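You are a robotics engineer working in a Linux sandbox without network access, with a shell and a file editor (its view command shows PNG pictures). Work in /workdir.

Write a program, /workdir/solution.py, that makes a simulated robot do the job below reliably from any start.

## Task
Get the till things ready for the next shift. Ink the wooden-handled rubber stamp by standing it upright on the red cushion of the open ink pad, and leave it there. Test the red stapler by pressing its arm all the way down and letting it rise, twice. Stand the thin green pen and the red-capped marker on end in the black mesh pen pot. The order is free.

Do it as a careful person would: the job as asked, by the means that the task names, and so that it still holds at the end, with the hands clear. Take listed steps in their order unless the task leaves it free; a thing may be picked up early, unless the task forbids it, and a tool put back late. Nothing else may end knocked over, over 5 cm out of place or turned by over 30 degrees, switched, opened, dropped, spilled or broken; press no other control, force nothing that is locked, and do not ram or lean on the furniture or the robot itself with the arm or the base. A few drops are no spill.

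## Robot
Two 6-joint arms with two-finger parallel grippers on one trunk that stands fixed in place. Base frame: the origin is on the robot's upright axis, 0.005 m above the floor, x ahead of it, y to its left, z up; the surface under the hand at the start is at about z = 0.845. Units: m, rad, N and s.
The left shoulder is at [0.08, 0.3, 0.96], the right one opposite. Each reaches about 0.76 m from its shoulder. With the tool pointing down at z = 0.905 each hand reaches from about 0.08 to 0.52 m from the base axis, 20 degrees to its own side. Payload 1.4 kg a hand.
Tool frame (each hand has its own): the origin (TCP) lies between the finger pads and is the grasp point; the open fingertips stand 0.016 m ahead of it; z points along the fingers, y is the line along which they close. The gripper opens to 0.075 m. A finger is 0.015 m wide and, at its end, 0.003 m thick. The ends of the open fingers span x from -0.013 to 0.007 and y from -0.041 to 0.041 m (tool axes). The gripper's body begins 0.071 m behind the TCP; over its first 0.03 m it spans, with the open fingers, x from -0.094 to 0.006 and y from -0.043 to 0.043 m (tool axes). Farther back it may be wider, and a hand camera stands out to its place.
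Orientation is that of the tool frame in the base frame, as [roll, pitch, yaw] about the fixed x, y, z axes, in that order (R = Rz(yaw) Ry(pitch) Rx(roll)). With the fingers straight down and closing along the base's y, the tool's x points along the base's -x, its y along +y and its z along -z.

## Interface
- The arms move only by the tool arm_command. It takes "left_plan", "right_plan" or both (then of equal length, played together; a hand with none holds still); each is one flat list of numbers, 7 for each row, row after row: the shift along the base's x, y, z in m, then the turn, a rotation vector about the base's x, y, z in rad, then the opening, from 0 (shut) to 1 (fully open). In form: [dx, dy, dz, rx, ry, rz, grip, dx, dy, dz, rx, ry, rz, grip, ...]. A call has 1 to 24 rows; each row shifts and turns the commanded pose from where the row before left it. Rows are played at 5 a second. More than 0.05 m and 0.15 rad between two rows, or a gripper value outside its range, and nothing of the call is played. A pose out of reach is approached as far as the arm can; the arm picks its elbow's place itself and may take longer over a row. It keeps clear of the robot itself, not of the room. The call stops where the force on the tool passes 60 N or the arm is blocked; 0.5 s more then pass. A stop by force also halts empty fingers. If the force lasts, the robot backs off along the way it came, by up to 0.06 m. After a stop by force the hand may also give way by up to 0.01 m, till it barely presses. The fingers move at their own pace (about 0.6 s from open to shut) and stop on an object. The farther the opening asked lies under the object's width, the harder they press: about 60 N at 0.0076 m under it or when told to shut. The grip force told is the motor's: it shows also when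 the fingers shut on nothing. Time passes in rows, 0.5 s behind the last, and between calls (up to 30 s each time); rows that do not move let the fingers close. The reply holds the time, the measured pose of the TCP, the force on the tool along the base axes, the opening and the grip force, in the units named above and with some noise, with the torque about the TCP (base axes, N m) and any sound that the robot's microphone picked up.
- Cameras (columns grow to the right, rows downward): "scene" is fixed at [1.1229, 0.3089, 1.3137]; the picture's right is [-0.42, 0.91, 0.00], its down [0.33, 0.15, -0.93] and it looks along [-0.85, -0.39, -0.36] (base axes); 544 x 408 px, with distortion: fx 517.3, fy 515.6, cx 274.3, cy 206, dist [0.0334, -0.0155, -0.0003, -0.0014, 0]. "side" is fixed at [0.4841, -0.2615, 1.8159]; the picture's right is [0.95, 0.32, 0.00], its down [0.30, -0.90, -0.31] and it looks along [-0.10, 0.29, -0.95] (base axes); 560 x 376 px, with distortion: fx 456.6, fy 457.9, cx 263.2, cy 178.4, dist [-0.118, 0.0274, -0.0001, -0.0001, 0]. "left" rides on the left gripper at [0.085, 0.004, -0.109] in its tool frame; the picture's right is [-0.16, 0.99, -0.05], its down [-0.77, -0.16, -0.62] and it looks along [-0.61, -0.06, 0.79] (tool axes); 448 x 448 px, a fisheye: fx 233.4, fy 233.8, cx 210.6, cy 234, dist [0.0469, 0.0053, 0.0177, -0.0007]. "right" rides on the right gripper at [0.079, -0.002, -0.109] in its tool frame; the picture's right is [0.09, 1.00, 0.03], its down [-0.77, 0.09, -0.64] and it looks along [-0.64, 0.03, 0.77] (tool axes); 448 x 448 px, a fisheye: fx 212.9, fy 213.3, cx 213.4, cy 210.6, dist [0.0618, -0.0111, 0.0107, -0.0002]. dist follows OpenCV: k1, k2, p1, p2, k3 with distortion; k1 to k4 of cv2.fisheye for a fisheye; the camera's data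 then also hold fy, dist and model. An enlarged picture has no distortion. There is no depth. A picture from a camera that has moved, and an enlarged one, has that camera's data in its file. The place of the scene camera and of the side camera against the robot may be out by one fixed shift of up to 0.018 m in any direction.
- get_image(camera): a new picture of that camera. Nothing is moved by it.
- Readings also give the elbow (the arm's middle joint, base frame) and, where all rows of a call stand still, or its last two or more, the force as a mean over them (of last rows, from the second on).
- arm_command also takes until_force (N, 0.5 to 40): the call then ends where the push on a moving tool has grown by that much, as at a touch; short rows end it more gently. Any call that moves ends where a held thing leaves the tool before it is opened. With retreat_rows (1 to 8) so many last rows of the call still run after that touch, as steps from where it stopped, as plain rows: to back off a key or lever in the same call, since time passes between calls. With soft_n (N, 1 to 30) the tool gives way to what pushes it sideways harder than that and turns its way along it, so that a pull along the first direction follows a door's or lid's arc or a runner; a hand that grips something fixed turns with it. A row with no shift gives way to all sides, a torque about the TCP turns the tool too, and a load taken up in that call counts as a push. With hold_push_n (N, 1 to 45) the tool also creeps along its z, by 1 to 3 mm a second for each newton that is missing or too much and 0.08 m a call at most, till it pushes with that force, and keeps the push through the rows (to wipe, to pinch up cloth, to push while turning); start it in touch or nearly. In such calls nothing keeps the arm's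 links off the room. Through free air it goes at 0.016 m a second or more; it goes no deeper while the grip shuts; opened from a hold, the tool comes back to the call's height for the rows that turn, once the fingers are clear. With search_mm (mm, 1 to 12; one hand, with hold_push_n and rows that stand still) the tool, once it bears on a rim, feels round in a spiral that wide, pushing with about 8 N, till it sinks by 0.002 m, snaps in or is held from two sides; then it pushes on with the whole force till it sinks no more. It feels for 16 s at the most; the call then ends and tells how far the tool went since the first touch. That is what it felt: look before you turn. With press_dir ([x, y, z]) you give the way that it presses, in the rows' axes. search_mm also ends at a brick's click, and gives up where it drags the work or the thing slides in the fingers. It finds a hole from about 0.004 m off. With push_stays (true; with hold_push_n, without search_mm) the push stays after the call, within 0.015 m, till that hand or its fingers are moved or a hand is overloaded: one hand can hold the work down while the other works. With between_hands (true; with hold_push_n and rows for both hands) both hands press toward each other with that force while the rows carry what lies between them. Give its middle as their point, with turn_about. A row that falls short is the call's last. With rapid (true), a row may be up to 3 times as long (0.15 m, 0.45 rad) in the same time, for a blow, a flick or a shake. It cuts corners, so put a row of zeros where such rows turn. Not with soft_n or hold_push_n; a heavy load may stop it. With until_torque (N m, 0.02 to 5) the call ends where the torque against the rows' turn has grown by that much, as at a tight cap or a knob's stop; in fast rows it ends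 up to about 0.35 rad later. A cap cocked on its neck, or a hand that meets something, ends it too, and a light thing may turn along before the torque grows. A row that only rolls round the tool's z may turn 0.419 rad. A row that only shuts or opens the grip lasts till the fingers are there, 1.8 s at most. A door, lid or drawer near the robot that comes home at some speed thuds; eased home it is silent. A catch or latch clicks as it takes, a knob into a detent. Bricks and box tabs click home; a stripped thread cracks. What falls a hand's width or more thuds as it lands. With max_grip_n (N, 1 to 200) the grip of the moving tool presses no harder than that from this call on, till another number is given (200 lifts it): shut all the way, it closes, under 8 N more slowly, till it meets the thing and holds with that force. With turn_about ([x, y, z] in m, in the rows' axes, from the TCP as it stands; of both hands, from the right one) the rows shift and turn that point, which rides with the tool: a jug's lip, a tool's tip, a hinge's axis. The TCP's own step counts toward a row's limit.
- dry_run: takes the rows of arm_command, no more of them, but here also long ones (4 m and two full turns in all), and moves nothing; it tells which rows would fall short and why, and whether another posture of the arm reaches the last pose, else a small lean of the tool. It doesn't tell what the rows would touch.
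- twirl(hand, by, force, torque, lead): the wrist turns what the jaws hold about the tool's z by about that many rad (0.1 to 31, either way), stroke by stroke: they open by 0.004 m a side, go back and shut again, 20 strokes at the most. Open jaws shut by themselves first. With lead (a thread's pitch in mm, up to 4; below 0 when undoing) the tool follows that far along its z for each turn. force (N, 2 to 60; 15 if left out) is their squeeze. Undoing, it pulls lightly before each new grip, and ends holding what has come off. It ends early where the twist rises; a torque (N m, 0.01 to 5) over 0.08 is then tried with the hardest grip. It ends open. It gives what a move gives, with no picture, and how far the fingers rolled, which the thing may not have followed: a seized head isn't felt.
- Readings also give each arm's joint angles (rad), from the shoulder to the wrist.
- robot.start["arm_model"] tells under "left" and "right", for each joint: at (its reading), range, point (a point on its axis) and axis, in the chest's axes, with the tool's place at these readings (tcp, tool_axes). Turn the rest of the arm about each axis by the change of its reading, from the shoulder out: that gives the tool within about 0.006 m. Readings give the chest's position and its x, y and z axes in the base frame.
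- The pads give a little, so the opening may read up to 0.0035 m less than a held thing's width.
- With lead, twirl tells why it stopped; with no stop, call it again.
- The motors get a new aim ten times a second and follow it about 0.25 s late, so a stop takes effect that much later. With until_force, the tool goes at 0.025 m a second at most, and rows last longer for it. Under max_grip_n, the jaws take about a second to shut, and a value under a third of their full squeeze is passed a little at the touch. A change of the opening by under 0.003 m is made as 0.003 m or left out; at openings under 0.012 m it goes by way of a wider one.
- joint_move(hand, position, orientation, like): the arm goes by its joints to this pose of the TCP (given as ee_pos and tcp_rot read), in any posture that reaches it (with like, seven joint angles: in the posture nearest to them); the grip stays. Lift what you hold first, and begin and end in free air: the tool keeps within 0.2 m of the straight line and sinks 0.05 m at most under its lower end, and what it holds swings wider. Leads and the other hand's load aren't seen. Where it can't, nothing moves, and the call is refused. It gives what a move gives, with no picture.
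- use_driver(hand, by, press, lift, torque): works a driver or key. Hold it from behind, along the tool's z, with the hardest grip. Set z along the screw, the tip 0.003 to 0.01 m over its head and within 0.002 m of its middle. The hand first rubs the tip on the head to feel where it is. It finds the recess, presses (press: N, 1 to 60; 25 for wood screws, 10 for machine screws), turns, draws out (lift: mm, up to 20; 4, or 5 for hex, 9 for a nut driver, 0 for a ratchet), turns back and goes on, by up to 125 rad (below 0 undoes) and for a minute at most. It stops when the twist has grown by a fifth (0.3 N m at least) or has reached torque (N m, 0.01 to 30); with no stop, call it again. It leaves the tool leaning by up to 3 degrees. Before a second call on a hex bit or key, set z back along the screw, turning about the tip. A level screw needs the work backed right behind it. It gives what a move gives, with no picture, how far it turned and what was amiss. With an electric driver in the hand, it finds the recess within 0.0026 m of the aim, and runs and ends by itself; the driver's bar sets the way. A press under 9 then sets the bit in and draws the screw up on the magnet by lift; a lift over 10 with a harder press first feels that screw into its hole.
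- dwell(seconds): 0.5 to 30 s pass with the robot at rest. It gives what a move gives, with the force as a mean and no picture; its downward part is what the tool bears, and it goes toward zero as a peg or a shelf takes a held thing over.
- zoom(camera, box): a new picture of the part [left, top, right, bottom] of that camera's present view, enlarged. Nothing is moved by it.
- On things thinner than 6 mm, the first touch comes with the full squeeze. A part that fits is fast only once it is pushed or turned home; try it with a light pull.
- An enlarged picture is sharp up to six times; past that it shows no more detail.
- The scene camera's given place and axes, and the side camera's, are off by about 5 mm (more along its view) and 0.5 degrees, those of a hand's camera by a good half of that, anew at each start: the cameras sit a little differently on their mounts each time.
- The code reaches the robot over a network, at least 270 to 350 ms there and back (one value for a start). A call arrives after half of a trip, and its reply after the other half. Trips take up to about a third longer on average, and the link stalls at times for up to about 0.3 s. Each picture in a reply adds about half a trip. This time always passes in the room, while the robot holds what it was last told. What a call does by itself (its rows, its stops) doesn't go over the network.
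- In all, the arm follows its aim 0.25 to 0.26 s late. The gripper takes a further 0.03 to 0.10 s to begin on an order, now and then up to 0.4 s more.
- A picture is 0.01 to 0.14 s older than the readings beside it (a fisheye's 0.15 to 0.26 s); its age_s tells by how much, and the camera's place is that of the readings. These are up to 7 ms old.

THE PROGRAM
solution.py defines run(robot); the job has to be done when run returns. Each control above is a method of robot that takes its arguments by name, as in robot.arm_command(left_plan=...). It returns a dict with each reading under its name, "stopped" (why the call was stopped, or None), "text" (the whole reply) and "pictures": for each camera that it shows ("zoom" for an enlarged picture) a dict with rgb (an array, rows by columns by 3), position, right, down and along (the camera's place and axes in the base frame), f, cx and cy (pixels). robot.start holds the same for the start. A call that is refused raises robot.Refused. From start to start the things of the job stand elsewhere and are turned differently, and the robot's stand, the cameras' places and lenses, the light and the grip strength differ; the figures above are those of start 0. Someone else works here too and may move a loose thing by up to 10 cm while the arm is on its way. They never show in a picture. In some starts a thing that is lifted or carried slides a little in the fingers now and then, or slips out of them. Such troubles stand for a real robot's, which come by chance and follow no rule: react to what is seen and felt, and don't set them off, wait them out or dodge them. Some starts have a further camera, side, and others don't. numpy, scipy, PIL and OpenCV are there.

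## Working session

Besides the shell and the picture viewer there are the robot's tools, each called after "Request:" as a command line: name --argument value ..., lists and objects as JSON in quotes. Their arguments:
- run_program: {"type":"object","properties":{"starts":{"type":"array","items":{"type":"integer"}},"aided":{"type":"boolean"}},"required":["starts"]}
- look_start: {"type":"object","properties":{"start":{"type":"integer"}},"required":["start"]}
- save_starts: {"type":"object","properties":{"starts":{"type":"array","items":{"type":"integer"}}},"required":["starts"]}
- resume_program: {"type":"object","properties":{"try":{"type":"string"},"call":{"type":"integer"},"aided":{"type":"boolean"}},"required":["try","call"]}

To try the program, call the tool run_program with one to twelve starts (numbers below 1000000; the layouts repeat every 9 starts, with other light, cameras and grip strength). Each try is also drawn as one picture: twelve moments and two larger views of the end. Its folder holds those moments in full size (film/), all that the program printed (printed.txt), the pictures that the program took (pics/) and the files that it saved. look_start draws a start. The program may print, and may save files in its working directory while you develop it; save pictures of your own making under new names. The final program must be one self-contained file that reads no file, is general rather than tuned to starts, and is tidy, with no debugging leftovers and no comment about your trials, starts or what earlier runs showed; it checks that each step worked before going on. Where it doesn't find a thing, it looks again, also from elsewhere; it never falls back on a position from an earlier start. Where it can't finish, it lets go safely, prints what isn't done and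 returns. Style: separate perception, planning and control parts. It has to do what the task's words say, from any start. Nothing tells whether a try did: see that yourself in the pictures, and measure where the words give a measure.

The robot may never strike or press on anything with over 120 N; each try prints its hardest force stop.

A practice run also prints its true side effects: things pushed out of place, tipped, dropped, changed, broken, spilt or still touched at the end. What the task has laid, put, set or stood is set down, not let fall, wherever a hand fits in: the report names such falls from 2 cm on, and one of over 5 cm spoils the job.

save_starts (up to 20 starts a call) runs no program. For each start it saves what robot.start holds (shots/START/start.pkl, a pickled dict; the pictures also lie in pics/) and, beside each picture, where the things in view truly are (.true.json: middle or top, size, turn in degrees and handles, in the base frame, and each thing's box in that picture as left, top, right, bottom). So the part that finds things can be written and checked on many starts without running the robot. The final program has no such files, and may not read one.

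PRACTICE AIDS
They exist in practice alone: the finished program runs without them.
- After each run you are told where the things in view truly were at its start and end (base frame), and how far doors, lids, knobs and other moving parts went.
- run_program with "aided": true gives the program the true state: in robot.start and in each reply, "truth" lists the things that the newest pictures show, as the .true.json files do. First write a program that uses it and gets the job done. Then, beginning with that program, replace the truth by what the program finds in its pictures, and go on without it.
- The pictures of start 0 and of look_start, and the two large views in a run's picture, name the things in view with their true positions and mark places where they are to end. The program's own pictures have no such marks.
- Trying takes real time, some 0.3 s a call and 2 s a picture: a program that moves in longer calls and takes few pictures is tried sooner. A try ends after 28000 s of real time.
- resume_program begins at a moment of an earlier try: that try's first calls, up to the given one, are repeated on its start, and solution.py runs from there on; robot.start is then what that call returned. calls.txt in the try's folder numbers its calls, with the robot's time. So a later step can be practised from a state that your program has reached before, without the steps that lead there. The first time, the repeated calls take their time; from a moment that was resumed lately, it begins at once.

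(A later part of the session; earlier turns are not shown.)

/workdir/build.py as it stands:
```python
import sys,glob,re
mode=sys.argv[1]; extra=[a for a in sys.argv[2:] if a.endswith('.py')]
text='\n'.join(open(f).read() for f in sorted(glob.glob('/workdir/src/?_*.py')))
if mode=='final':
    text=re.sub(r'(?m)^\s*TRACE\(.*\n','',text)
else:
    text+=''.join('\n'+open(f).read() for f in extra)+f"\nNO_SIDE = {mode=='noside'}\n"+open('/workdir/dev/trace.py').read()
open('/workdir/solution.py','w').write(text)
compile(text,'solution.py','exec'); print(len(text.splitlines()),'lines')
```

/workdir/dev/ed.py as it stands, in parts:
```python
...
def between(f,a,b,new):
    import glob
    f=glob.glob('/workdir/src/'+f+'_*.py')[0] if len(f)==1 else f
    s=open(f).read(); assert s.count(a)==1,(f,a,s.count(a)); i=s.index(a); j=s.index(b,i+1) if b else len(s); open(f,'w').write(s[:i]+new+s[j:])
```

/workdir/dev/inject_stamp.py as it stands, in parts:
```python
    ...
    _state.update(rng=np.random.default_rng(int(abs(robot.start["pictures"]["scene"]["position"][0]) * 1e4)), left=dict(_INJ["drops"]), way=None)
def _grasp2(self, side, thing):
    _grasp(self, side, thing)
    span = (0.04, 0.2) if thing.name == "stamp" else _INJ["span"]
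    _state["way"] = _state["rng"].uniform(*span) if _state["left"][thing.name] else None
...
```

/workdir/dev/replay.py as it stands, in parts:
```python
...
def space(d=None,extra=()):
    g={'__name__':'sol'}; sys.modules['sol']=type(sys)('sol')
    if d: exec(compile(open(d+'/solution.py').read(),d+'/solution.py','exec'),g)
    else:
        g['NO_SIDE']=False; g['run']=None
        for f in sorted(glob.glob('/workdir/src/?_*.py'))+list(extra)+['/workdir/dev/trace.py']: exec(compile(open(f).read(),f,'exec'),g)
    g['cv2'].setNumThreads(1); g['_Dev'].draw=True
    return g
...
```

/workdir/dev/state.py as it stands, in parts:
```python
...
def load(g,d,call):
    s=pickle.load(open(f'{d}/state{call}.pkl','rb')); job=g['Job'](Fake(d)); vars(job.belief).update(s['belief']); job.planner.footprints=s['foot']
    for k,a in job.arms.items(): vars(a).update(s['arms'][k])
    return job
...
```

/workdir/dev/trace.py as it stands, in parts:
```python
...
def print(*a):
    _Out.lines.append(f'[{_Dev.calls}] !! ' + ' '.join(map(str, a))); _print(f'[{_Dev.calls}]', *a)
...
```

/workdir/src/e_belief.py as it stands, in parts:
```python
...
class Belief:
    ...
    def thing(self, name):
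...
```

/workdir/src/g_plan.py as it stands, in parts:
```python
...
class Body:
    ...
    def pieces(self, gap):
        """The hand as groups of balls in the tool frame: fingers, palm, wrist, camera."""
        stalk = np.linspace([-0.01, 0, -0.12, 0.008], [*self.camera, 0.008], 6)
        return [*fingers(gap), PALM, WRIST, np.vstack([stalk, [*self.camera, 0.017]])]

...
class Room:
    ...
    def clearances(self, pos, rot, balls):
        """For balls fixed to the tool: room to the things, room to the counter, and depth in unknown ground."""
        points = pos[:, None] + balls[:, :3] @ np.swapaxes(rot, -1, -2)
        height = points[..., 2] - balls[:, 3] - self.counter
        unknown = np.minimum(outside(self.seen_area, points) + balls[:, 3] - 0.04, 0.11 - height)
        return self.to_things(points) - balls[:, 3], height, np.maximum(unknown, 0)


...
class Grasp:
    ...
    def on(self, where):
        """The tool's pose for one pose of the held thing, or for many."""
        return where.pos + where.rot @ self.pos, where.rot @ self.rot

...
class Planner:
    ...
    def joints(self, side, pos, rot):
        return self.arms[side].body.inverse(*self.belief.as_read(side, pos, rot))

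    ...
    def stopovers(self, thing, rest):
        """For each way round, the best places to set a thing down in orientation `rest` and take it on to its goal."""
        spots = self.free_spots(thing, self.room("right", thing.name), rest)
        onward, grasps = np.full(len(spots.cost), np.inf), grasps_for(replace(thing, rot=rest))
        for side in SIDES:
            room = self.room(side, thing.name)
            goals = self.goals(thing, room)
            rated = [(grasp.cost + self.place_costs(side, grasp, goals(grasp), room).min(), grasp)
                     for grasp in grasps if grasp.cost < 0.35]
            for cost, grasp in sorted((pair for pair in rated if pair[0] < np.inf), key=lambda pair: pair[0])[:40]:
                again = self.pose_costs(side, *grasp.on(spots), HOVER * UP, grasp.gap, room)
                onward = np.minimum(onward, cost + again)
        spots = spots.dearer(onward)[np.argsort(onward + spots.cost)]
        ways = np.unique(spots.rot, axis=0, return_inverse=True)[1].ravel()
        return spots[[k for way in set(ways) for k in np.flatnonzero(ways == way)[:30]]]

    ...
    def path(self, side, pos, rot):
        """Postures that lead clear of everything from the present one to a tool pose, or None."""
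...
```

```bash
cd /workdir && cat src/a_head.py src/h_arm.py src/f_eyes.py
```

```text
"""Gets the till things ready: inks the stamp, tests the stapler, stands pen and marker in the pot.

Perception fits outline models of the things to the pictures and keeps one joint estimate of the
things, the counter and the errors of the cameras and arms.  Planning searches grasps, placements and
paths against an arm model.  Control plays them and feels for contact.  The job ties these together
and checks each step.
"""
import itertools
from dataclasses import dataclass, replace
from functools import cached_property

import cv2
import numpy as np
from scipy.spatial.transform import Rotation as Rot

UP = np.array([0.0, 0.0, 1.0])
FLAT = np.array([1.0, 1.0, 0.0])
DEG = np.pi / 180
SIDES = ("left", "right")


def unit(v):
    v = np.asarray(v, float)
    return v / np.maximum(np.linalg.norm(v, axis=-1, keepdims=True), 1e-12)


def turn(vector):
    return Rot.from_rotvec(vector).as_matrix()


def turn_between(first, second):
    """Rotation vector, in base axes, that takes orientation `first` to `second`."""
    return Rot.from_matrix(second @ first.T).as_rotvec()


def frame_along(axis):
    """An orientation whose x is `axis` and whose y is level."""
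    side = unit(np.cross(UP, axis) + [0, 1e-9, 0])
    return np.stack([axis, side, np.cross(axis, side)], -1)


def ramp(x, zero, one):
    return np.clip((np.asarray(x) - zero) / (one - zero), 0.0, 1.0)


def wrap(angle, period=2 * np.pi):
    return (angle + period / 2) % period - period / 2


# ======================================================================================================
# Control
# ======================================================================================================

ROWS = 24
ROW_SHIFT, ROW_TURN = 0.03, 0.11
FEEL_STEP = 0.005
PRESS_STEP = 5.0    # N


class Setback(Exception):
    """A step did not go as planned."""


class Mishap(Setback):
    """A setback that is no fault of the plan."""


class Arm:
    """Moves one arm.  The poses that it is given are true ones, as far as the belief knows its errors."""

    def __init__(self, robot, side, body, belief):
        self.robot, self.side, self.body, self.belief = robot, side, body, belief
        self.joints = np.array(robot.start[side + "_joint angles"])[body.real]
        self.opening = FULL_GAP
        self.pos, self.rot = body.tcp, body.tool
        self.lead = np.zeros(6)     # by how much the command has run ahead of the tool since that last moved freely
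        self.read(robot.start)

    def read(self, reply):
        side = self.side
        joints = np.array(reply[side + "_joint angles"])[self.body.real]
        self.belief.fade(side + " sag", np.exp(-np.linalg.norm(joints - self.joints) / 1.5), ARM_SAG)
        self.joints, self.gap, self.force = joints, reply[side + "_finger_gap"], reply[side + "_wrist_force"]
        pos, rot = np.array(reply[side + "_ee_pos"]), Rot.from_euler("xyz", reply[side + "_tcp_rot"]).as_matrix()
        self.lead -= np.append(pos - self.pos, turn_between(self.rot, rot))
        self.belief.readings[side] = self.pos, self.rot = pos, rot

    @property
    def holds(self):
        """Whether something keeps the fingers from shutting."""
        return self.opening == 0 and self.gap > 0.004

    def play(self, steps, **options):
        """Plays rows of shift and turn."""
        rows = [[*step, self.opening / FULL_GAP] for step in steps]
        self.lead += np.sum(steps, axis=0)
        for first in range(0, len(rows), ROWS):
            plan = {self.side + "_plan": [float(value) for row in rows[first:first + ROWS] for value in row]}
            reply = self.robot.arm_command(**plan, **options)
            self.read(reply)
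            if reply["stopped"]:
                raise (Mishap if "held thing" in reply["stopped"] else Setback)(reply["stopped"])

    def grip(self, opening, force=40):
        self.opening = min(opening, FULL_GAP)
        self.play([np.zeros(6)] * 2, max_grip_n=force)

    def follow(self, postures, pace):
        """Goes from posture to posture, evenly in all joints."""
        pos, rot = self.body.forward(np.vstack([np.linspace(a, b, 300) for a, b in zip(postures, postures[1:])]))
        shifts = np.linalg.norm(np.diff(pos, axis=0), axis=1)
        turns = Rot.from_matrix(rot[1:] @ np.swapaxes(rot[:-1], 1, 2)).magnitude()
        run = np.append(0, np.cumsum(np.maximum(shifts / ROW_SHIFT, turns / ROW_TURN)))
        speeds = np.ones(int(run[-1] / pace) + 3)
        speeds[[0, -1]] = 0.35
        stations = np.searchsorted(run, run[-1] * np.cumsum(speeds) / speeds.sum()).clip(0, len(run) - 1)
        poses = [(self.pos, self.rot), *zip(pos[stations], rot[stations])]
        self.play([[*(b[0] - a[0]), *turn_between(a[1], b[1])] for a, b in zip(poses, poses[1:])])

    def shift(self, way, twist=(0, 0, 0), stride=0.012):
        count = 1 + int(max(np.linalg.norm(way) / stride, np.linalg.norm(twist) / ROW_TURN))
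        self.play([np.append(way, twist) / count] * count)

    def error(self, pos, rot):
        """The shift and the turn that are left to a pose."""
        pos, rot = self.belief.as_read(self.side, pos, rot)
        return pos - self.pos, turn_between(self.rot, rot)

    def is_at(self, pos, rot, distance, angle=None):
        way, twist = self.error(pos, rot)
        return np.linalg.norm(way) < distance and np.linalg.norm(twist) < (angle or 0.008 + 8 * distance)

    def move(self, pos, rot, tolerance=0.002):
        """Goes straight to a pose in free air, and makes up for what the soft joints fall short."""
        for _ in range(4):
            if not self.is_at(pos, rot, tolerance):
                self.shift(*self.error(pos, rot))

    def push(self, pos, rot, force):
        """Winds the joints up so that the tool, stopped at a pose as read, pushes with that force and not askew."""
        pos, rot = self.body.forward(self.body.aim(pos, rot, force))
        self.shift(pos - self.pos - self.lead[:3], turn_between(self.rot, rot) - self.lead[3:])

    def touch(self, pos, rot, way, beyond):
        """Goes along `way` to a pose and at most that far past it, till the tool stops following.

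        Gives how far short of the pose it ends.  The joints stick for some millimetres even in free air, so
        only a halt over several steps counts as a touch.
        """
        self.lead[:] = 0
        halted_at, lag = self.pos, 0.0
        for _ in range(50):
            error, twist = self.error(pos, rot)
            left = error @ way
            aside = error - left * way
            if lag > (0.019 if left > 0.002 else 0.014):
                self.shift(-self.lead[:3], -self.lead[3:])
                return left
            if lag:
                give = (self.body.forward(self.body.aim(self.pos, self.rot, way))[0] - self.pos) @ way
                lag += FEEL_STEP
                self.push(self.pos + aside, turn(twist) @ self.rot, way * (self.lead[:3] @ way + FEEL_STEP) / give)
            elif left < -beyond:
                return left
            else:
                lag = np.clip(left - 0.004, FEEL_STEP, 0.014)
                steer = 0.7 * (np.linalg.norm(aside) > 0.0015 or np.linalg.norm(twist) > 0.02)
                self.shift(lag * way + steer * aside, steer * twist, stride=0.008)
            TRACE("step", left * 1000, lag * 1000, (self.pos - halted_at) @ way * 1000, aside * 1000, self.force)
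            if (self.pos - halted_at) @ way > 0.001 + 0.12 * lag:
                self.lead[:] = 0
                halted_at, lag = self.pos, 0.0
        raise Setback("the arm does not follow")

    def press(self, travel):
        """Pushes down what the tool touches till it has given about `travel` and gives no more, then lifts off.

        Tells whether it got there.
        """
        start, rot, depths = self.pos, self.rot, [0.0]

        def bottomed(count):
            return (len(depths) > count and 0.8 * travel < depths[-1 - count] < 2.5 * travel
                    and abs(depths[-1] - depths[-1 - count]) < 0.00035 * PRESS_STEP * count)

        try:
            while not bottomed(2) and len(depths) < 16 and np.linalg.norm(self.force) < HARDEST_PUSH:
                self.push(start - depths[-1] * UP, rot, -len(depths) * PRESS_STEP * UP)
                depths.append(start[2] - self.pos[2])
                TRACE("press", PRESS_STEP * (len(depths) - 1), (self.pos - start) * 1000, self.force)
                if np.linalg.norm((self.pos - start) * FLAT) > 0.022:
                    return False
            return bottomed(1)
        finally:
            self.push(start + 0.016 * UP, rot, 0 * UP)
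            self.move(*self.belief.as_true(self.side, start + 0.014 * UP, rot), tolerance=0.004)

# ======================================================================================================
# Perception: taking pictures and keeping the estimate up to date
# ======================================================================================================

JOB_THINGS = ("pad", "stapler", "stamp", "pot", "marker", "pen")

# How far a thing may move between two looks, from usually to at worst: at rest, and in the fingers (tool axes).
NUDGES = [spread(1.5, 0.1, 0.1, 1), spread(18, 0.1, 0.1, 6), spread(12, 5, 7, 7)]
SLIDES = [np.array([shift, 0.0003, shift, 0.5 * DEG, swing * DEG, 0.5 * DEG])
          for shift, swing in ((0.002, 2), (0.008, 12), (0.012, 40))]


def is_lying(thing):
    return thing.name != "stamp" or thing.rot[2, 2] < 0.6


def stands_on_end(thing):
    return thing.name in PENS and abs(thing.rot[2, 0]) > 0.6


def in_pot(pen, pot):
    off = pen.pos - pot.pos
    return stands_on_end(pen) and np.linalg.norm(off * FLAT) < POT_BORE * pot.size and off[2] < 0.092


def settled(thing, counter):
    """The thing as it comes to rest when it is let go."""
    if thing.name in PENS and not stands_on_end(thing):
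        height = counter + thing.shape.rest * thing.size
        return replace(thing, pos=thing.pos * FLAT + height * UP, rot=turn(thing.yaw * UP))
    return thing if is_lying(thing) else replace(thing, rot=turn(thing.yaw * UP))


def on_cushion(stamp, pad):
    """Whether the stamp stands upright with its whole face inside the cushion's edge."""
    corners = stamp.place([(x, y, 0) for x in (-0.029, 0.029) for y in (-0.014, 0.014)])
    inside = np.abs((corners - pad.pos) @ pad.rot)[:, :2] < np.array([0.05, 0.031]) * pad.size
    return stamp.rot[2, 2] > np.cos(8 * DEG) and inside.all()


class Eyes:
    def __init__(self, robot, belief, arms):
        self.robot, self.belief, self.arms = robot, belief, arms
        self.fixed = {camera: View(camera, picture) for camera, picture in robot.start["pictures"].items()
                      if camera not in SIDES}
        self.handled = set()

    def picture(self, camera):
        view = View(camera, self.robot.get_image(camera=camera)["pictures"][camera])
        view.pos, view.rot = self.belief.camera(view)
        return view

    def close_ups(self, name):
        """An enlarged picture of a thing from each fixed camera that has it in view."""
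        points, views = self.belief.thing(name).place(SHAPES[name].points), []
        for camera, whole in self.fixed.items():
            whole.pos, whole.rot = self.belief.camera(whole)
            if whole.shows(points).mean() < 0.25:
                continue
            pixels, full = whole.project(points), np.array([whole.width, whole.height])
            span = np.ptp(pixels, axis=0) + 0.1 / whole.grain(points.mean(0))
            half = full * np.clip((span / full).max(), 1 / 5, 1) / 2
            middle = np.clip((pixels.min(0) + pixels.max(0)) / 2, half, full - half)
            box = [int(v) for v in (*(middle - half), *(middle + half))]
            views.append(View(camera, self.robot.zoom(camera=camera, box=box)["pictures"]["zoom"]))
            views[-1].pos, views[-1].rot = whole.pos, whole.rot
        return views

    def solids(self, belief, view, name):
        """Convex pieces of the robot and of other things that may hide a thing."""
        if name == "fingers":
            return []
        pieces = [thing.place(points) for thing in belief.things(name, "pad", "pot") for _, points in thing.shape.parts]
        for side, arm in self.arms.items():
            hand = belief.hand(side)
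            balls = [carried(piece, *hand) for piece in arm.body.pieces(arm.gap)]
            balls = balls[:3] if view.camera == side else balls + arm.body.links(arm.joints)
            pieces += [(b[:, None, :3] + b[:, None, 3:] * np.vstack([np.eye(3), -np.eye(3)])).reshape(-1, 3)
                       for b in balls]
        return pieces

    def weigh(self, belief, view, name):
        """Takes a view into `belief` if it bears the thing out.  Gives a vote: above 0 for, below 0 against."""
        thing = belief.thing(name)
        view.pos, view.rot = belief.camera(view)
        grazing = name == "pad" and unit(view.pos - thing.middle)[2] < 0.2
        result = None
        if view.grain(thing.middle) < 0.003 and not grazing:
            result = fit(belief, view, name, self.solids(belief, view, name))
        if result is None or result[1].seen < 0.3:
            return 0.0
        fitted, edges = result
        behind_mesh = belief.knows("pot") and in_pot(thing, belief.thing("pot"))
        vote = edges.seen * (edges.support - 0.5 + 0.1 * behind_mesh - 0.1 * max(fitted.surprise(belief) - 4.5, 0))
        TRACE("fit", view, name, belief, fitted, edges, vote)
        if vote > 0:
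            belief.adopt(fitted)
        return vote if vote > 0 else max(vote, -0.4) * edges.lit

    def confirm(self, name, views):
        """Whether the views show the thing where it was or close by; its pose is brought up to date if so."""
        best, best_score = None, 0.05
        for rank, doubt in enumerate(SLIDES if self.belief.holder(name) else NUDGES):
            if rank == 2 and best_score > 0.3:
                break
            belief = self.belief.copy()
            belief.loosen(name, doubt)
            votes = [self.weigh(belief, view, name) for view in views]
            score = sum(votes) + max(votes) - 0.05 * np.sqrt(rank) * (2 + np.count_nonzero(votes))
            TRACE("confirm", name, rank, float(score))
            if score > best_score:
                best, best_score = belief, score
        if best:
            self.belief.adopt(best)
        return bool(best)

    def glance(self, side, *but):
        """A picture from a hand, which tells where that hand truly is, and the things that it fails to show."""
        view = self.picture(side)
        if self.arms[side].gap > 0.074:
            self.belief.put(Thing("fingers", *self.belief.hand(side)), spread(0.3, 0.3, 0.1, 0.1), side)
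            self.weigh(self.belief, view, "fingers")
        resting = [thing for thing in self.belief.things(*but)
                   if not self.belief.holder(thing.name) and not stands_on_end(thing)]
        resting.sort(key=lambda thing: np.linalg.norm(thing.middle - view.pos))
        return view, [thing.name for thing in resting if self.weigh(self.belief, view, thing.name) < -0.15]

    def overview(self, *but):
        """Whole pictures from all cameras, the steepest first."""
        fixed = sorted(self.fixed, key=lambda camera: self.fixed[camera].rot[2, 2])
        return [self.picture(camera) for camera in fixed] + [self.glance(side, *but)[0] for side in SIDES]

    def trial(self, thing, doubt, views):
        """The belief that results if a thing is taken to be about there, and how the views vote on that."""
        belief = self.belief.copy()
        belief.put(thing, doubt)
        vote = self.weigh(belief, views[0], thing.name)
        if vote > 0:
            vote += sum(self.weigh(belief, view, thing.name) for view in views[1:])
        TRACE("guess", thing.name, thing, vote)
        return belief, vote

    def find(self, name, views):
        """Searches the counter for a thing and checks each find against all views."""
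        best, best_vote = None, 0.25
        for (unusual, poses), view in itertools.product(enumerate(resting_poses(name)), views):
            doubt, handicap = (spread(25, 8, 7, 8), 0.15) if unusual else (spread(25, 0.3, 0.3, 8), 0)
            view.pos, view.rot = self.belief.camera(view)
            solids = self.solids(self.belief, view, name)
            for guess in search(view, name, self.belief.counter, solids, self.belief.size(name), poses):
                for thing in [guess] if unusual else look_alikes(guess):
                    belief, vote = self.trial(thing, doubt, sorted(views, key=lambda other: other is not view))
                    if vote - handicap > best_vote:
                        best, best_vote = belief, vote - handicap
            if best_vote > 0.6:
                break
        if best:
            self.belief.adopt(best)
        return bool(best)

    def find_in_pot(self, name, views):
        """Looks for a pen that stands in the pot, leaning on its rim."""
        pot = self.belief.thing("pot")
        expected = [thing for thing in self.belief.things() if thing.name == name and in_pot(thing, pot)]
        tries, aim = expected + standing_poses(name, self.belief.size(name), pot), pot.place(0.065 * UP)
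        scores = np.zeros((len(views), len(tries)))
        for row, view in zip(scores, views):
            view.pos, view.rot = self.belief.camera(view)
            if view.shows(aim):
                patch = Patch(view, aim, 0.1, max(view.grain(aim), 0.0018))
                patch.hide(self.solids(self.belief, view, name))
                broadside = [np.linalg.norm(np.cross(thing.rot[:, 0], unit(aim - view.pos))) for thing in tries]
                row[:] = (np.array([patch.slide(thing, 0.003)[0] for thing in tries]) - 0.2) * ramp(broadside, 0, 0.5)
        trials = [self.trial(tries[k], spread(4, 2, 4, 4), [views[n] for n in np.argsort(-scores[:, k])])
                  for k in {scores.sum(0).argmax(), *scores.argmax(1)}]
        belief, vote = max(trials, key=lambda trial: trial[1])
        TRACE("in pot", name, belief.thing(name), vote, views)
        found = vote > (0.05 if expected else 0.2) and in_pot(belief.thing(name), pot)
        if found:
            self.belief.adopt(belief)
        return found

    def locate(self, name, views):
        """Finds a thing by whatever means, beginning with where it was last."""
        known = self.belief.knows(name)
        if known and not stands_on_end(self.belief.thing(name)) and self.confirm(name, views):
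            return True
        if name in self.handled and name in PENS and self.belief.knows("pot"):
            if self.find_in_pot(name, views[-2:] + self.close_ups("pot")):
                return True
        return self.find(name, views)

    def note_grasp(self, side, thing, pinch):
        """The thing now rides in a hand, whose fingers have drawn its point `pinch` to their middle."""
        self.handled.add(thing.name)
        pos, rot = self.belief.hand(side)
        closing, axis = rot[:, 1], thing.rot[:, 0]
        off = closing * ((pinch - pos) @ closing)
        TRACE("grasp", off * 1000, axis @ closing / DEG, (pinch - pos) @ rot * 1000)
        if thing.name in PENS:
            thing = thing.turned(turn(unit(np.cross(closing, axis)) * np.arcsin(axis @ closing)), pinch)
        self.belief.put(replace(thing, pos=thing.pos - off), spread(1, 1, 2, 2), side)

    def note_release(self, thing):
        """The thing now rests where the hand had it."""
        self.belief.put(settled(thing, self.belief.counter), spread(4, 2, 1.5, 3))
```

```bash
cd /workdir && sed -i 's/HOVER \* UP, grasp.gap, room)/HOVER * UP, grasp.open_gap, room)/' src/g_plan.py && grep -n "\.gap\b" src/g_plan.py; sed -i 's/def _grasp2(self, side, thing):/def _grasp2(self, side, thing, pinch):/; s/_grasp(self, side, thing)$/_grasp(self, side, thing, pinch)/' dev/inject.py dev/inject_stamp.py; cat dev/state.py; timeout 540 python dev/tip.py draw
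```

```text
498:        return Grasp((pos - thing.pos) @ thing.rot, thing.rot.T @ rot, self.arms[side].gap + 0.001)
527:        room, balls = self.room(side, name), np.vstack(arm.body.pieces(arm.gap))
"""state.py RUN call: saves the belief, arms and footprints at the first plan made from that call on."""
import sys; sys.path.insert(0,'/workdir/dev')
from replay import *
import io,contextlib
def save(d,call):
    g=space(d); g['_draw']=lambda *a,**k:None; fetch=g['Planner'].fetch
    def f(self,name):
        if g['_Dev'].calls>=call:
            B=self.belief
            pickle.dump(dict(belief={k:v for k,v in vars(B).items() if k!='wrist_axes'},foot=self.footprints,arms={s:{k:getattr(a,k) for k in('joints','opening','pos','rot','gap')} for s,a in self.arms.items()},T=g['_Dev'].T),open(f'{d}/state{call}.pkl','wb')); raise End()
        return fetch(self,name)
    g['Planner'].fetch=f
    try:
        with contextlib.redirect_stdout(io.StringIO()): g['run'](Fake(d))
    except End: pass
def load(g,d,call):
    s=pickle.load(open(f'{d}/state{call}.pkl','rb')); job=g['Job'](Fake(d)); vars(job.belief).update(s['belief']); job.planner.footprints=s['foot']
    for k,a in job.arms.items(): vars(a).update(s['arms'][k])
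    return job
if __name__=='__main__': save(sys.argv[1],int(sys.argv[2]))
runs/017_start33 [0.634 0.05  0.861] axis [-0.991  0.131  0.025] x [-0.131 -0.991 -0.019] h 0.013 left 0 24 right 0 1 2 s spots 954 None
runs/017_start34 [0.598 0.149 0.911] axis [ 0.061 -0.853 -0.519] x [-0.023  0.518 -0.855] h 0.049 left 6 22 right 5 0 2 s spots 1465 (np.float64(4.98), 'right', True, np.float64(0.017))
runs/017_start35 [0.56  0.151 0.88 ] axis [ 0.988  0.007 -0.152] x [-0.012  0.999 -0.03 ] h 0.028 left 0 9 right 0 6 3 s spots 917 None
runs/017_start36 [0.558 0.126 0.874] axis [-0.893  0.421 -0.161] x [-0.369 -0.888 -0.274] h 0.025 left 10 8 right 0 1 2 s spots 1380 (np.float64(3.58), 'left', True, np.float64(0.017))
runs/017_start37 [0.614 0.155 0.882] axis [ 0.95   0.311 -0.005] x [-0.311  0.95  -0.003] h 0.022 left 7 18 right 0 11 3 s spots 1252 (np.float64(7.75), 'left', True, np.float64(0.061))
runs/017_start38 [0.66  0.122 0.865] axis [ 0.466 -0.884  0.025] x [0.884 0.466 0.007] h 0.016 left 1 22 right 0 3 2 s spots 1509 (np.float64(5.44), 'left', True, np.float64(0.017))
```

```bash
cd /workdir && cat src/b_shapes.py src/d_search.py
```

```text
# ======================================================================================================
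# Perception: what the things look like
# ======================================================================================================

def lathe(profile, axis):
    """Points of a solid of revolution; `profile` holds (place along the axis, radius) in mm."""
    angle = np.linspace(0, 2 * np.pi, 36, endpoint=False)
    rings = [np.stack([np.full(36, place), radius * np.cos(angle), radius * np.sin(angle)], 1)
             for place, radius in profile]
    return np.roll(np.concatenate(rings), axis, axis=1) / 1000


def rounded(half_a, half_b, radius):
    """Points round a rectangle with rounded corners."""
    angle = np.linspace(0, np.pi / 2, 5)
    arc = np.stack([half_a - radius + radius * np.cos(angle), half_b - radius + radius * np.sin(angle)], 1)
    return np.concatenate([arc * sign for sign in itertools.product((1, -1), repeat=2)])


def slab(length, width, corner, levels):
    """Points of a level block; `levels` holds (height, inset), all in mm."""
    return np.concatenate([np.insert(rounded(length / 2 - inset, width / 2 - inset, corner), 2, z, axis=1)
                           for z, inset in levels]) / 1000


def beam(sections):
    """Points of a bar along x; `sections` holds (x, half width, bottom, top, edge radius) in mm."""
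    return np.concatenate([np.insert(rounded(half, (top - low) / 2, edge) + [0, (top + low) / 2], 0, x, axis=1)
                           for x, half, low, top, edge in sections]) / 1000


def finger_parts(sections):
    """Both open fingers; `sections` holds (z, x of the straight edge, x of the slanted edge, thickness) in mm."""
    rings = np.array([[(a, 37.5, z), (a, 37.5 + t, z), (b, 37.5, z), (b, 37.5 + t / 2, z)] for z, a, b, t in sections])
    colours = ["dark"] * (len(rings) - 2) + ["unused"]
    return tuple((colour, rings[k:k + 2].reshape(-1, 3) * [1, sign, 1] / 1000)
                 for sign in (1, -1) for k, colour in enumerate(colours))


@dataclass(frozen=True, eq=False)
class Shape:
    """A kind of thing at its usual size.  Its x axis runs lengthwise, its z axis up."""
    parts: tuple            # (colour, points of a convex piece)
    bulk: tuple             # boxes to keep clear of: (middle, half sizes, corner radius)
    period: float           # turn about z after which it looks the same (0: round)
    size_spread: float      # by how much the size may differ
    rest: float = 0.0       # height of the origin over what it rests on
    see_through: bool = False

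    @cached_property
    def points(self):
        return np.concatenate([points for _, points in self.parts])

    @cached_property
    def middle(self):
        return (self.points.min(0) + self.points.max(0)) / 2

    @cached_property
    def radius(self):
        return np.linalg.norm(self.points - self.middle, axis=1).max()


STAPLER_ARM = [(-73, 8, 43.5, 53, 4.5), (-69.5, 15.4, 44, 53.7, 4.8), (-55, 17.8, 40.2, 56, 7.8),
               (-30, 18.6, 38.2, 56.4, 8.3), (0, 18.5, 35, 53.7, 8.3), (30, 18.3, 30, 48.6, 8.3),
               (65.5, 17.1, 23.6, 40.4, 8.3), (69.5, 10.3, 25, 36.6, 5.7)]

SHAPES = {
    "stamp": Shape(
        parts=(("wood", slab(62, 32, 4.5, [(3.5, 1), (5, 0), (15, 0), (17, 2)])),
               ("wood", lathe([(17, 9.7), (34, 6.8)], 2)),
               ("wood", lathe([(34, 6.8), (43, 9.9)], 2)),
               ("wood", lathe([(43, 9.9), (56, 15), (62, 15.2), (68, 13.2), (73, 9.8), (76.5, 4), (78, 0.5)], 2))),
        bulk=(((0, 0, 0.009), (0.031, 0.016, 0.009), 0.003), ((0, 0, 0.039), (0.015, 0.015, 0.039), 0.015)),
        period=np.pi, size_spread=0.02),
    "pad": Shape(
        parts=(("red", slab(100, 62.2, 1.5, [(14, 0)])),),
        bulk=(((0, 0, 0.008), (0.055, 0.036, 0.008), 0.003), ((0, 0, 0.005), (0.055, 0.108, 0.005), 0.003)),
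        period=np.pi, size_spread=0.02),
    "stapler": Shape(
        parts=(("red", beam(STAPLER_ARM[:4])), ("red", beam(STAPLER_ARM[3:5])), ("red", beam(STAPLER_ARM[4:]))),
        bulk=(((-0.03, 0, 0.028), (0.046, 0.019, 0.028), 0.01), ((0.03, 0, 0.024), (0.046, 0.019, 0.024), 0.01)),
        period=2 * np.pi, size_spread=0.06),
    "marker": Shape(
        parts=(("red", lathe([(-67, 7.4), (-65.5, 8.4), (-58.7, 8.4)], 0)),
               ("white", lathe([(-58.7, 8.4), (18.8, 8.4)], 0)),
               ("red", lathe([(20.8, 9.1), (63, 9.1), (67, 7.8)], 0))),
        bulk=(((0, 0, 0), (0.067, 0.01, 0.009), 0.002),),
        period=2 * np.pi, size_spread=0.04, rest=0.009),
    "pen": Shape(
        parts=(("plain", lathe([(-70.5, 2.2), (-61.6, 2.4)], 0)),
               ("green", lathe([(-61.6, 3.5), (-58.6, 4.7), (19.3, 4.7)], 0)),
               ("plain", lathe([(19.3, 4.7), (52, 4.2), (70.5, 0.6)], 0))),
        bulk=(((0, 0, 0), (0.0705, 0.006, 0.005), 0.002),),
        period=2 * np.pi, size_spread=0.04, rest=0.005),
    "pot": Shape(
        parts=(("black", lathe([(0, 39.5), (9.4, 39.5)], 2)),
               ("black", lathe([(96, 39.6), (97, 39.6)], 2)),
               ("black", lathe([(0, 39.2), (97, 39.2)], 2))),
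        bulk=(((0, 0, 0.0505), (0.04, 0.04, 0.0505), 0.04),),
        period=0.0, size_spread=0.04, see_through=True),
    "fingers": Shape(
        parts=finger_parts([(16, 4.4, -0.6, 4), (6.8, 6.9, -11.7, 4), (-11.2, 6.9, -24.5, 7), (-31.2, 6.9, -37, 15),
                            (-60, 6.9, -90, 27)]),
        bulk=(), period=0.0, size_spread=0.001),
}
PENS = ("pen", "marker")
POT_FLOOR, POT_RIM, POT_BORE = 0.004, 0.097, 0.037
CUSHION = 0.014 * UP


@dataclass(eq=False)
class Thing:
    """A thing with its pose in the base frame."""
    name: str
    pos: np.ndarray
    rot: np.ndarray
    size: float = 1.0

    @property
    def shape(self):
        return SHAPES[self.name]

    @property
    def middle(self):
        return self.place(self.shape.middle)

    @property
    def yaw(self):
        return np.arctan2(self.rot[1, 0], self.rot[0, 0])

    def place(self, body_points):
        return self.pos + self.size * np.asarray(body_points) @ self.rot.T

    def turned(self, twist, pivot):
        return replace(self, pos=pivot + twist @ (self.pos - pivot), rot=twist @ self.rot)

    def distance(self, other):
        """The farthest that any of its points lies from where it is in another pose."""
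        return np.linalg.norm(self.place(self.shape.points) - other.place(self.shape.points), axis=1).max()


# ======================================================================================================
# Perception: searching the counter
# ======================================================================================================

WORK_AREA = np.array([(x, y) for x in np.arange(0.25, 0.86, 0.05) for y in np.arange(-0.6, 0.51, 0.05)])


def resting_poses(name):
    """For each way that a thing may rest, the usual one first: its orientations, each with its origin's height."""
    shape = SHAPES[name]

    def turned(height, *tilts):
        period = shape.period if not np.any(tilts) else 2 * np.pi
        yaws = np.arange(0, period + 1e-9, 0.01 / shape.radius)
        return [(turn(yaw * UP) @ turn(np.multiply(tilt, DEG)), height) for tilt in tilts for yaw in yaws]

    yield turned(shape.rest, (0, 0, 0))
    if name == "stamp":
        yield turned(0.012, (0, 0, 0))
        yield turned(0.016, (90, 0, 0))
        yield turned(0.034, (0, 108, 0))
    elif name in PENS:
        for tilt in (12, 30, 50):
            yield turned(shape.rest + shape.radius * np.sin(tilt * DEG), (0, tilt, 0), (0, -tilt, 0))
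        yield turned(shape.rest + POT_RIM, (0, 0, 0))


def standing_poses(name, size, pot):
    """Poses of a pen with either end on the pot's floor: upright, or with its side on the rim."""
    shape = SHAPES[name]
    half, room = shape.points[:, 0].max() * size, POT_BORE * pot.size - shape.rest * size
    steps = np.linspace(-room, room, 7)
    feet = [np.array([x, y, POT_FLOOR]) for x in steps for y in steps if np.hypot(x, y) < 1.06 * room]
    rim = [turn(angle * DEG * UP) @ [room, 0, POT_RIM * pot.size] for angle in range(0, 360, 15)]
    return [Thing(name, pot.pos + foot + half * axis, frame_along(sign * axis), size)
            for foot in feet for axis in (UP, *unit(rim - foot)) for sign in (1, -1)]


def look_alikes(thing):
    """The thing, and the same turned end for end about its largest coloured piece if that differs."""
    if thing.shape.period <= np.pi:
        return [thing]
    pivot = thing.middle if thing.name == "stapler" else thing.place([-0.02, 0, 0])
    return [thing, thing.turned(turn(np.pi * UP), pivot)]


def worth_a_look(patch, name):
    """Whether the thing's colours show near the middle of the patch."""
    n = int((0.03 + 0.5 * SHAPES[name].radius) / patch.grain)
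    middle = (slice(max(patch.half - n, 0), patch.half + n + 1),) * 2
    return all(((patch.likeness[colour] * patch.clear)[middle] > 0.8).sum() * patch.grain ** 2 > 0.012 ** 2
               for colour, _ in SHAPES[name].parts)


def search(view, name, counter, solids, size, poses):
    """The likeliest poses of a thing on the counter in one view, best first."""
    shape, found = SHAPES[name], []
    for x, y in WORK_AREA:
        tries = [Thing(name, np.array([x, y, counter + height * size]), rot, size) for rot, height in poses]
        aim = np.mean([thing.middle for thing in tries], 0)
        if not view.shows(aim) or view.grain(aim) > 0.0035:
            continue
        patch = Patch(view, aim, shape.radius * size + 0.035, max(view.grain(aim), 0.0018))
        if not worth_a_look(patch, name):
            continue
        patch.hide(solids)
        score, shift, thing = max(((*patch.slide(thing, 0.03), thing) for thing in tries), key=lambda m: m[0])
        ray = view.rot @ patch.rays(patch.half + shift)
        moved = view.pos + ray * (aim[2] - view.pos[2]) / min(ray[2], -1e-3) - aim
        if np.linalg.norm(moved) < 0.06:
            found.append((score, replace(thing, pos=thing.pos + moved * FLAT)))
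    best = []
    for score, thing in sorted(found, key=lambda m: -m[0]):
        if all(np.linalg.norm(thing.pos - other.pos) > 0.03 for _, other in best):
            best.append((score, thing))
    return [thing for score, thing in best[:3] if score > max(0.45, best[0][0] - 0.2)]
```

View /workdir/dev/v/r.png

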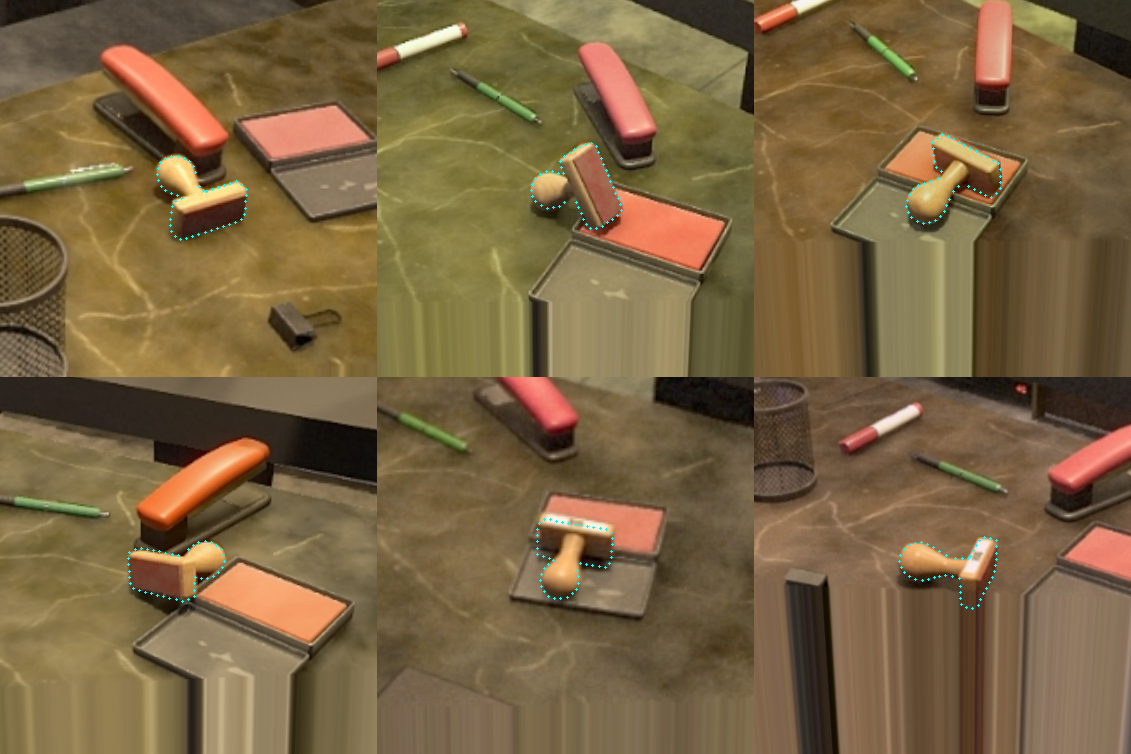

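```bash
cd /workdir && cat > dev/tip2.py <<'E'
import sys; sys.path.insert(0,'/workdir/dev')
from state import *
g=space(); g['TRACE']=lambda *a:None
for line in open('/workdir/dev/tipped.txt'):
    d,c=line.split(); job=load(g,d,int(c)); P=job.planner; th=job.belief.thing('stamp')
    print(d)
    G=g['grasps_for'](th); w=np.array([round(x.width/th.size,3) for x in G])
    pos,rot=map(np.array,zip(*(x.on(th) for x in G)))
    for side in('left','right'):
        room=P.room(side,'stamp')
        m=np.min([P.joints(side,pos+k*0.04*g['UP'],rot)[1] for k in(0,1)],0)
        for W in sorted(set(w)):
            s=(w==W)&(m>0.03)
            if not s.any(): print('  ',side,W,(w==W).sum(),0); continue
            gap=G[np.flatnonzero(s)[0]].open_gap
            balls=np.vstack(job.arms[side].body.pieces(gap)); tips=balls[:,2]>-0.015
            t,h,u=room.clearances(pos[s],rot[s],balls)
            a=(t+0.006*tips); b=np.where(tips,1,h+0.004)
            free=np.minimum(a,b).min(1); k=free.argmax()
            print('  ',side,W,(w==W).sum(),s.sum(),'free',(free>0.009).sum(),free.max().round(4),'ball',(balls[a[k].argmin()]*1000).round(),a[k].min().round(4),b[k].min().round(4))
E
timeout 500 python dev/tip2.py
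```

```text
runs/017_start33
   left 0.017 85 0
   left 0.03 201 64 free 0 -0.0116 ball [ -1.  34. -24.   8.] -0.0116 0.0298
   left 0.062 34 7 free 0 -0.0178 ball [  89.   10. -117.   17.] -0.0178 -0.0111
   right 0.017 85 8 free 0 -0.0308 ball [ -44.    0. -205.   42.] 0.0117 -0.0308
   right 0.03 201 50 free 0 -0.0137 ball [  90.   -9. -118.   17.] -0.0137 0.0249
   right 0.062 34 5 free 0 -0.0156 ball [ -5.  48. -52.  13.] -0.0156 -0.012
runs/017_start34
   left 0.017 103 16 free 6 0.0401 ball [-10. -48. -84.  18.] 0.0401 0.0633
   left 0.03 84 0
   left 0.032 88 5 free 0 -0.0039 ball [  87.   11. -119.   17.] 0.0062 -0.0039
   right 0.017 103 20 free 5 0.0277 ball [-10. -48. -84.  18.] 0.0277 0.034
   right 0.03 84 10 free 0 -0.0219 ball [-10.  48. -84.  18.] 0.0085 -0.0219
   right 0.032 88 0
runs/017_start35
   left 0.017 99 0
   left 0.03 96 4 free 0 0.0054 ball [  1. -29.  12.   4.] 0.0054 0.0389
   left 0.062 35 10 free 0 0.0069 ball [ 1. 40. 12.  4.] 0.0069 0.0207
   right 0.017 99 5 free 0 -0.0465 ball [ -1. -27. -24.   8.] 0.0103 -0.0465
   right 0.03 96 0
   right 0.062 35 4 free 0 -0.0407 ball [-10. -48. -84.  18.] -0.0011 -0.0407
runs/017_start36
   left 0.017 85 43 free 10 0.0144 ball [ 1. 23. 12.  4.] 0.0144 0.0579
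   left 0.03 97 46 free 0 -0.002 ball [ 1. 29. 12.  4.] -0.002 0.0251
   left 0.062 31 9 free 0 0.005 ball [ -5. -48. -52.  13.] 0.005 0.0353
   right 0.017 85 12 free 0 0.0062 ball [ -5.  32. -52.  13.] 0.0062 0.0249
   right 0.03 97 5 free 0 -0.0212 ball [ -5. -38. -52.  13.] -0.0212 -0.0105
   right 0.062 31 2 free 0 -0.0512 ball [-10. -48. -84.  18.] -0.0318 -0.0512
runs/017_start37
   left 0.017 76 17 free 5 0.0119 ball [ 1. 23. 12.  4.] 0.0119 0.0207
   left 0.03 154 6 free 0 0.0089 ball [ 1. 29. 12.  4.] 0.0089 0.032
   left 0.062 34 8 free 2 0.0093 ball [ 1. 40. 12.  4.] 0.0093 0.0349
   right 0.017 76 0
   right 0.03 154 0
   right 0.062 34 3 free 0 -0.0438 ball [  47.   -3. -118.    8.] -0.0103 -0.0438
runs/017_start38
   left 0.017 73 12 free 1 0.0125 ball [  90.    6. -120.   17.] 0.0125 0.0194
   left 0.03 186 2 free 0 -0.0018 ball [  90.    6. -120.   17.] -0.0018 0.0177
   left 0.062 34 6 free 0 -0.008 ball [  90.    6. -120.   17.] -0.008 0.0057
   right 0.017 73 8 free 0 -0.0236 ball [  88.  -14. -115.   17.] -0.0045 -0.0236
   right 0.03 186 0
   right 0.062 34 0
```

```bash
cd /workdir/dev && cat > p.py <<'E'
from ed import *
between('g','BLOCK_HOLDS = [','STAPLER_PRESS =','''BLOCK_HOLDS = [*(((0, y, 0.01), 0, 0.062) for y in (-0.008, 0, 0.008)),
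               *(((x, 0, 0.01), 1, 0.032) for x in (-0.02, 0.02)),
               *(((x, y, 0.009), 2, 0.017) for x in (-0.023, 0.023) for y in (-0.007, 0.007))]
''')
E
cat ed.py; python p.py; cd ..; grep -n -A5 "^BLOCK_HOLDS" src/g_plan.py; timeout 500 python dev/tip.py; python build.py noside dev/inject_stamp.py
```

```text
def sub(f,a,b):
    import glob
    f=glob.glob('/workdir/src/'+f+'_*.py')[0] if len(f)==1 else f
    s=open(f).read(); assert s.count(a)==1,(f,a,s.count(a)); open(f,'w').write(s.replace(a,b))
def between(f,a,b,new):
    import glob
    f=glob.glob('/workdir/src/'+f+'_*.py')[0] if len(f)==1 else f
    s=open(f).read(); assert s.count(a)==1,(f,a,s.count(a)); i=s.index(a); j=s.index(b,i+1) if b else len(s); open(f,'w').write(s[:i]+new+s[j:])
183:BLOCK_HOLDS = [*(((0, y, 0.01), 0, 0.062) for y in (-0.008, 0, 0.008)),
184-               *(((x, 0, 0.01), 1, 0.032) for x in (-0.02, 0.02)),
185-               *(((x, y, 0.009), 2, 0.017) for x in (-0.023, 0.023) for y in (-0.007, 0.007))]
186-STAPLER_PRESS = np.array([-0.053, 0, 0.056])
187-STAPLER_TRAVEL = 0.018
188-HARDEST_PUSH = 52.0
runs/017_start33 [0.634 0.05  0.861] axis [-0.991  0.131  0.025] x [-0.131 -0.991 -0.019] h 0.013 left 0 24 right 0 1 2 s spots 954 None
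runs/017_start34 [0.598 0.149 0.911] axis [ 0.061 -0.853 -0.519] x [-0.023  0.518 -0.855] h 0.049 left 6 22 right 5 0 2 s spots 1465 (np.float64(4.9), 'right', True, np.float64(0.017))
runs/017_start35 [0.56  0.151 0.88 ] axis [ 0.988  0.007 -0.152] x [-0.012  0.999 -0.03 ] h 0.028 left 4 9 right 0 6 3 s spots 917 (np.float64(6.98), 'left', True, np.float64(0.062))
runs/017_start36 [0.558 0.126 0.874] axis [-0.893  0.421 -0.161] x [-0.369 -0.888 -0.274] h 0.025 left 12 8 right 0 1 2 s spots 1380 (np.float64(3.45), 'left', True, np.float64(0.017))
runs/017_start37 [0.614 0.155 0.882] axis [ 0.95   0.311 -0.005] x [-0.311  0.95  -0.003] h 0.022 left 9 18 right 0 11 3 s spots 1252 (np.float64(6.66), 'left', True, np.float64(0.061))
runs/017_start38 [0.66  0.122 0.865] axis [ 0.466 -0.884  0.025] x [0.884 0.466 0.007] h 0.016 left 1 22 right 0 3 2 s spots 1509 (np.float64(5.3), 'left', True, np.float64(0.017))
1973 lines
```

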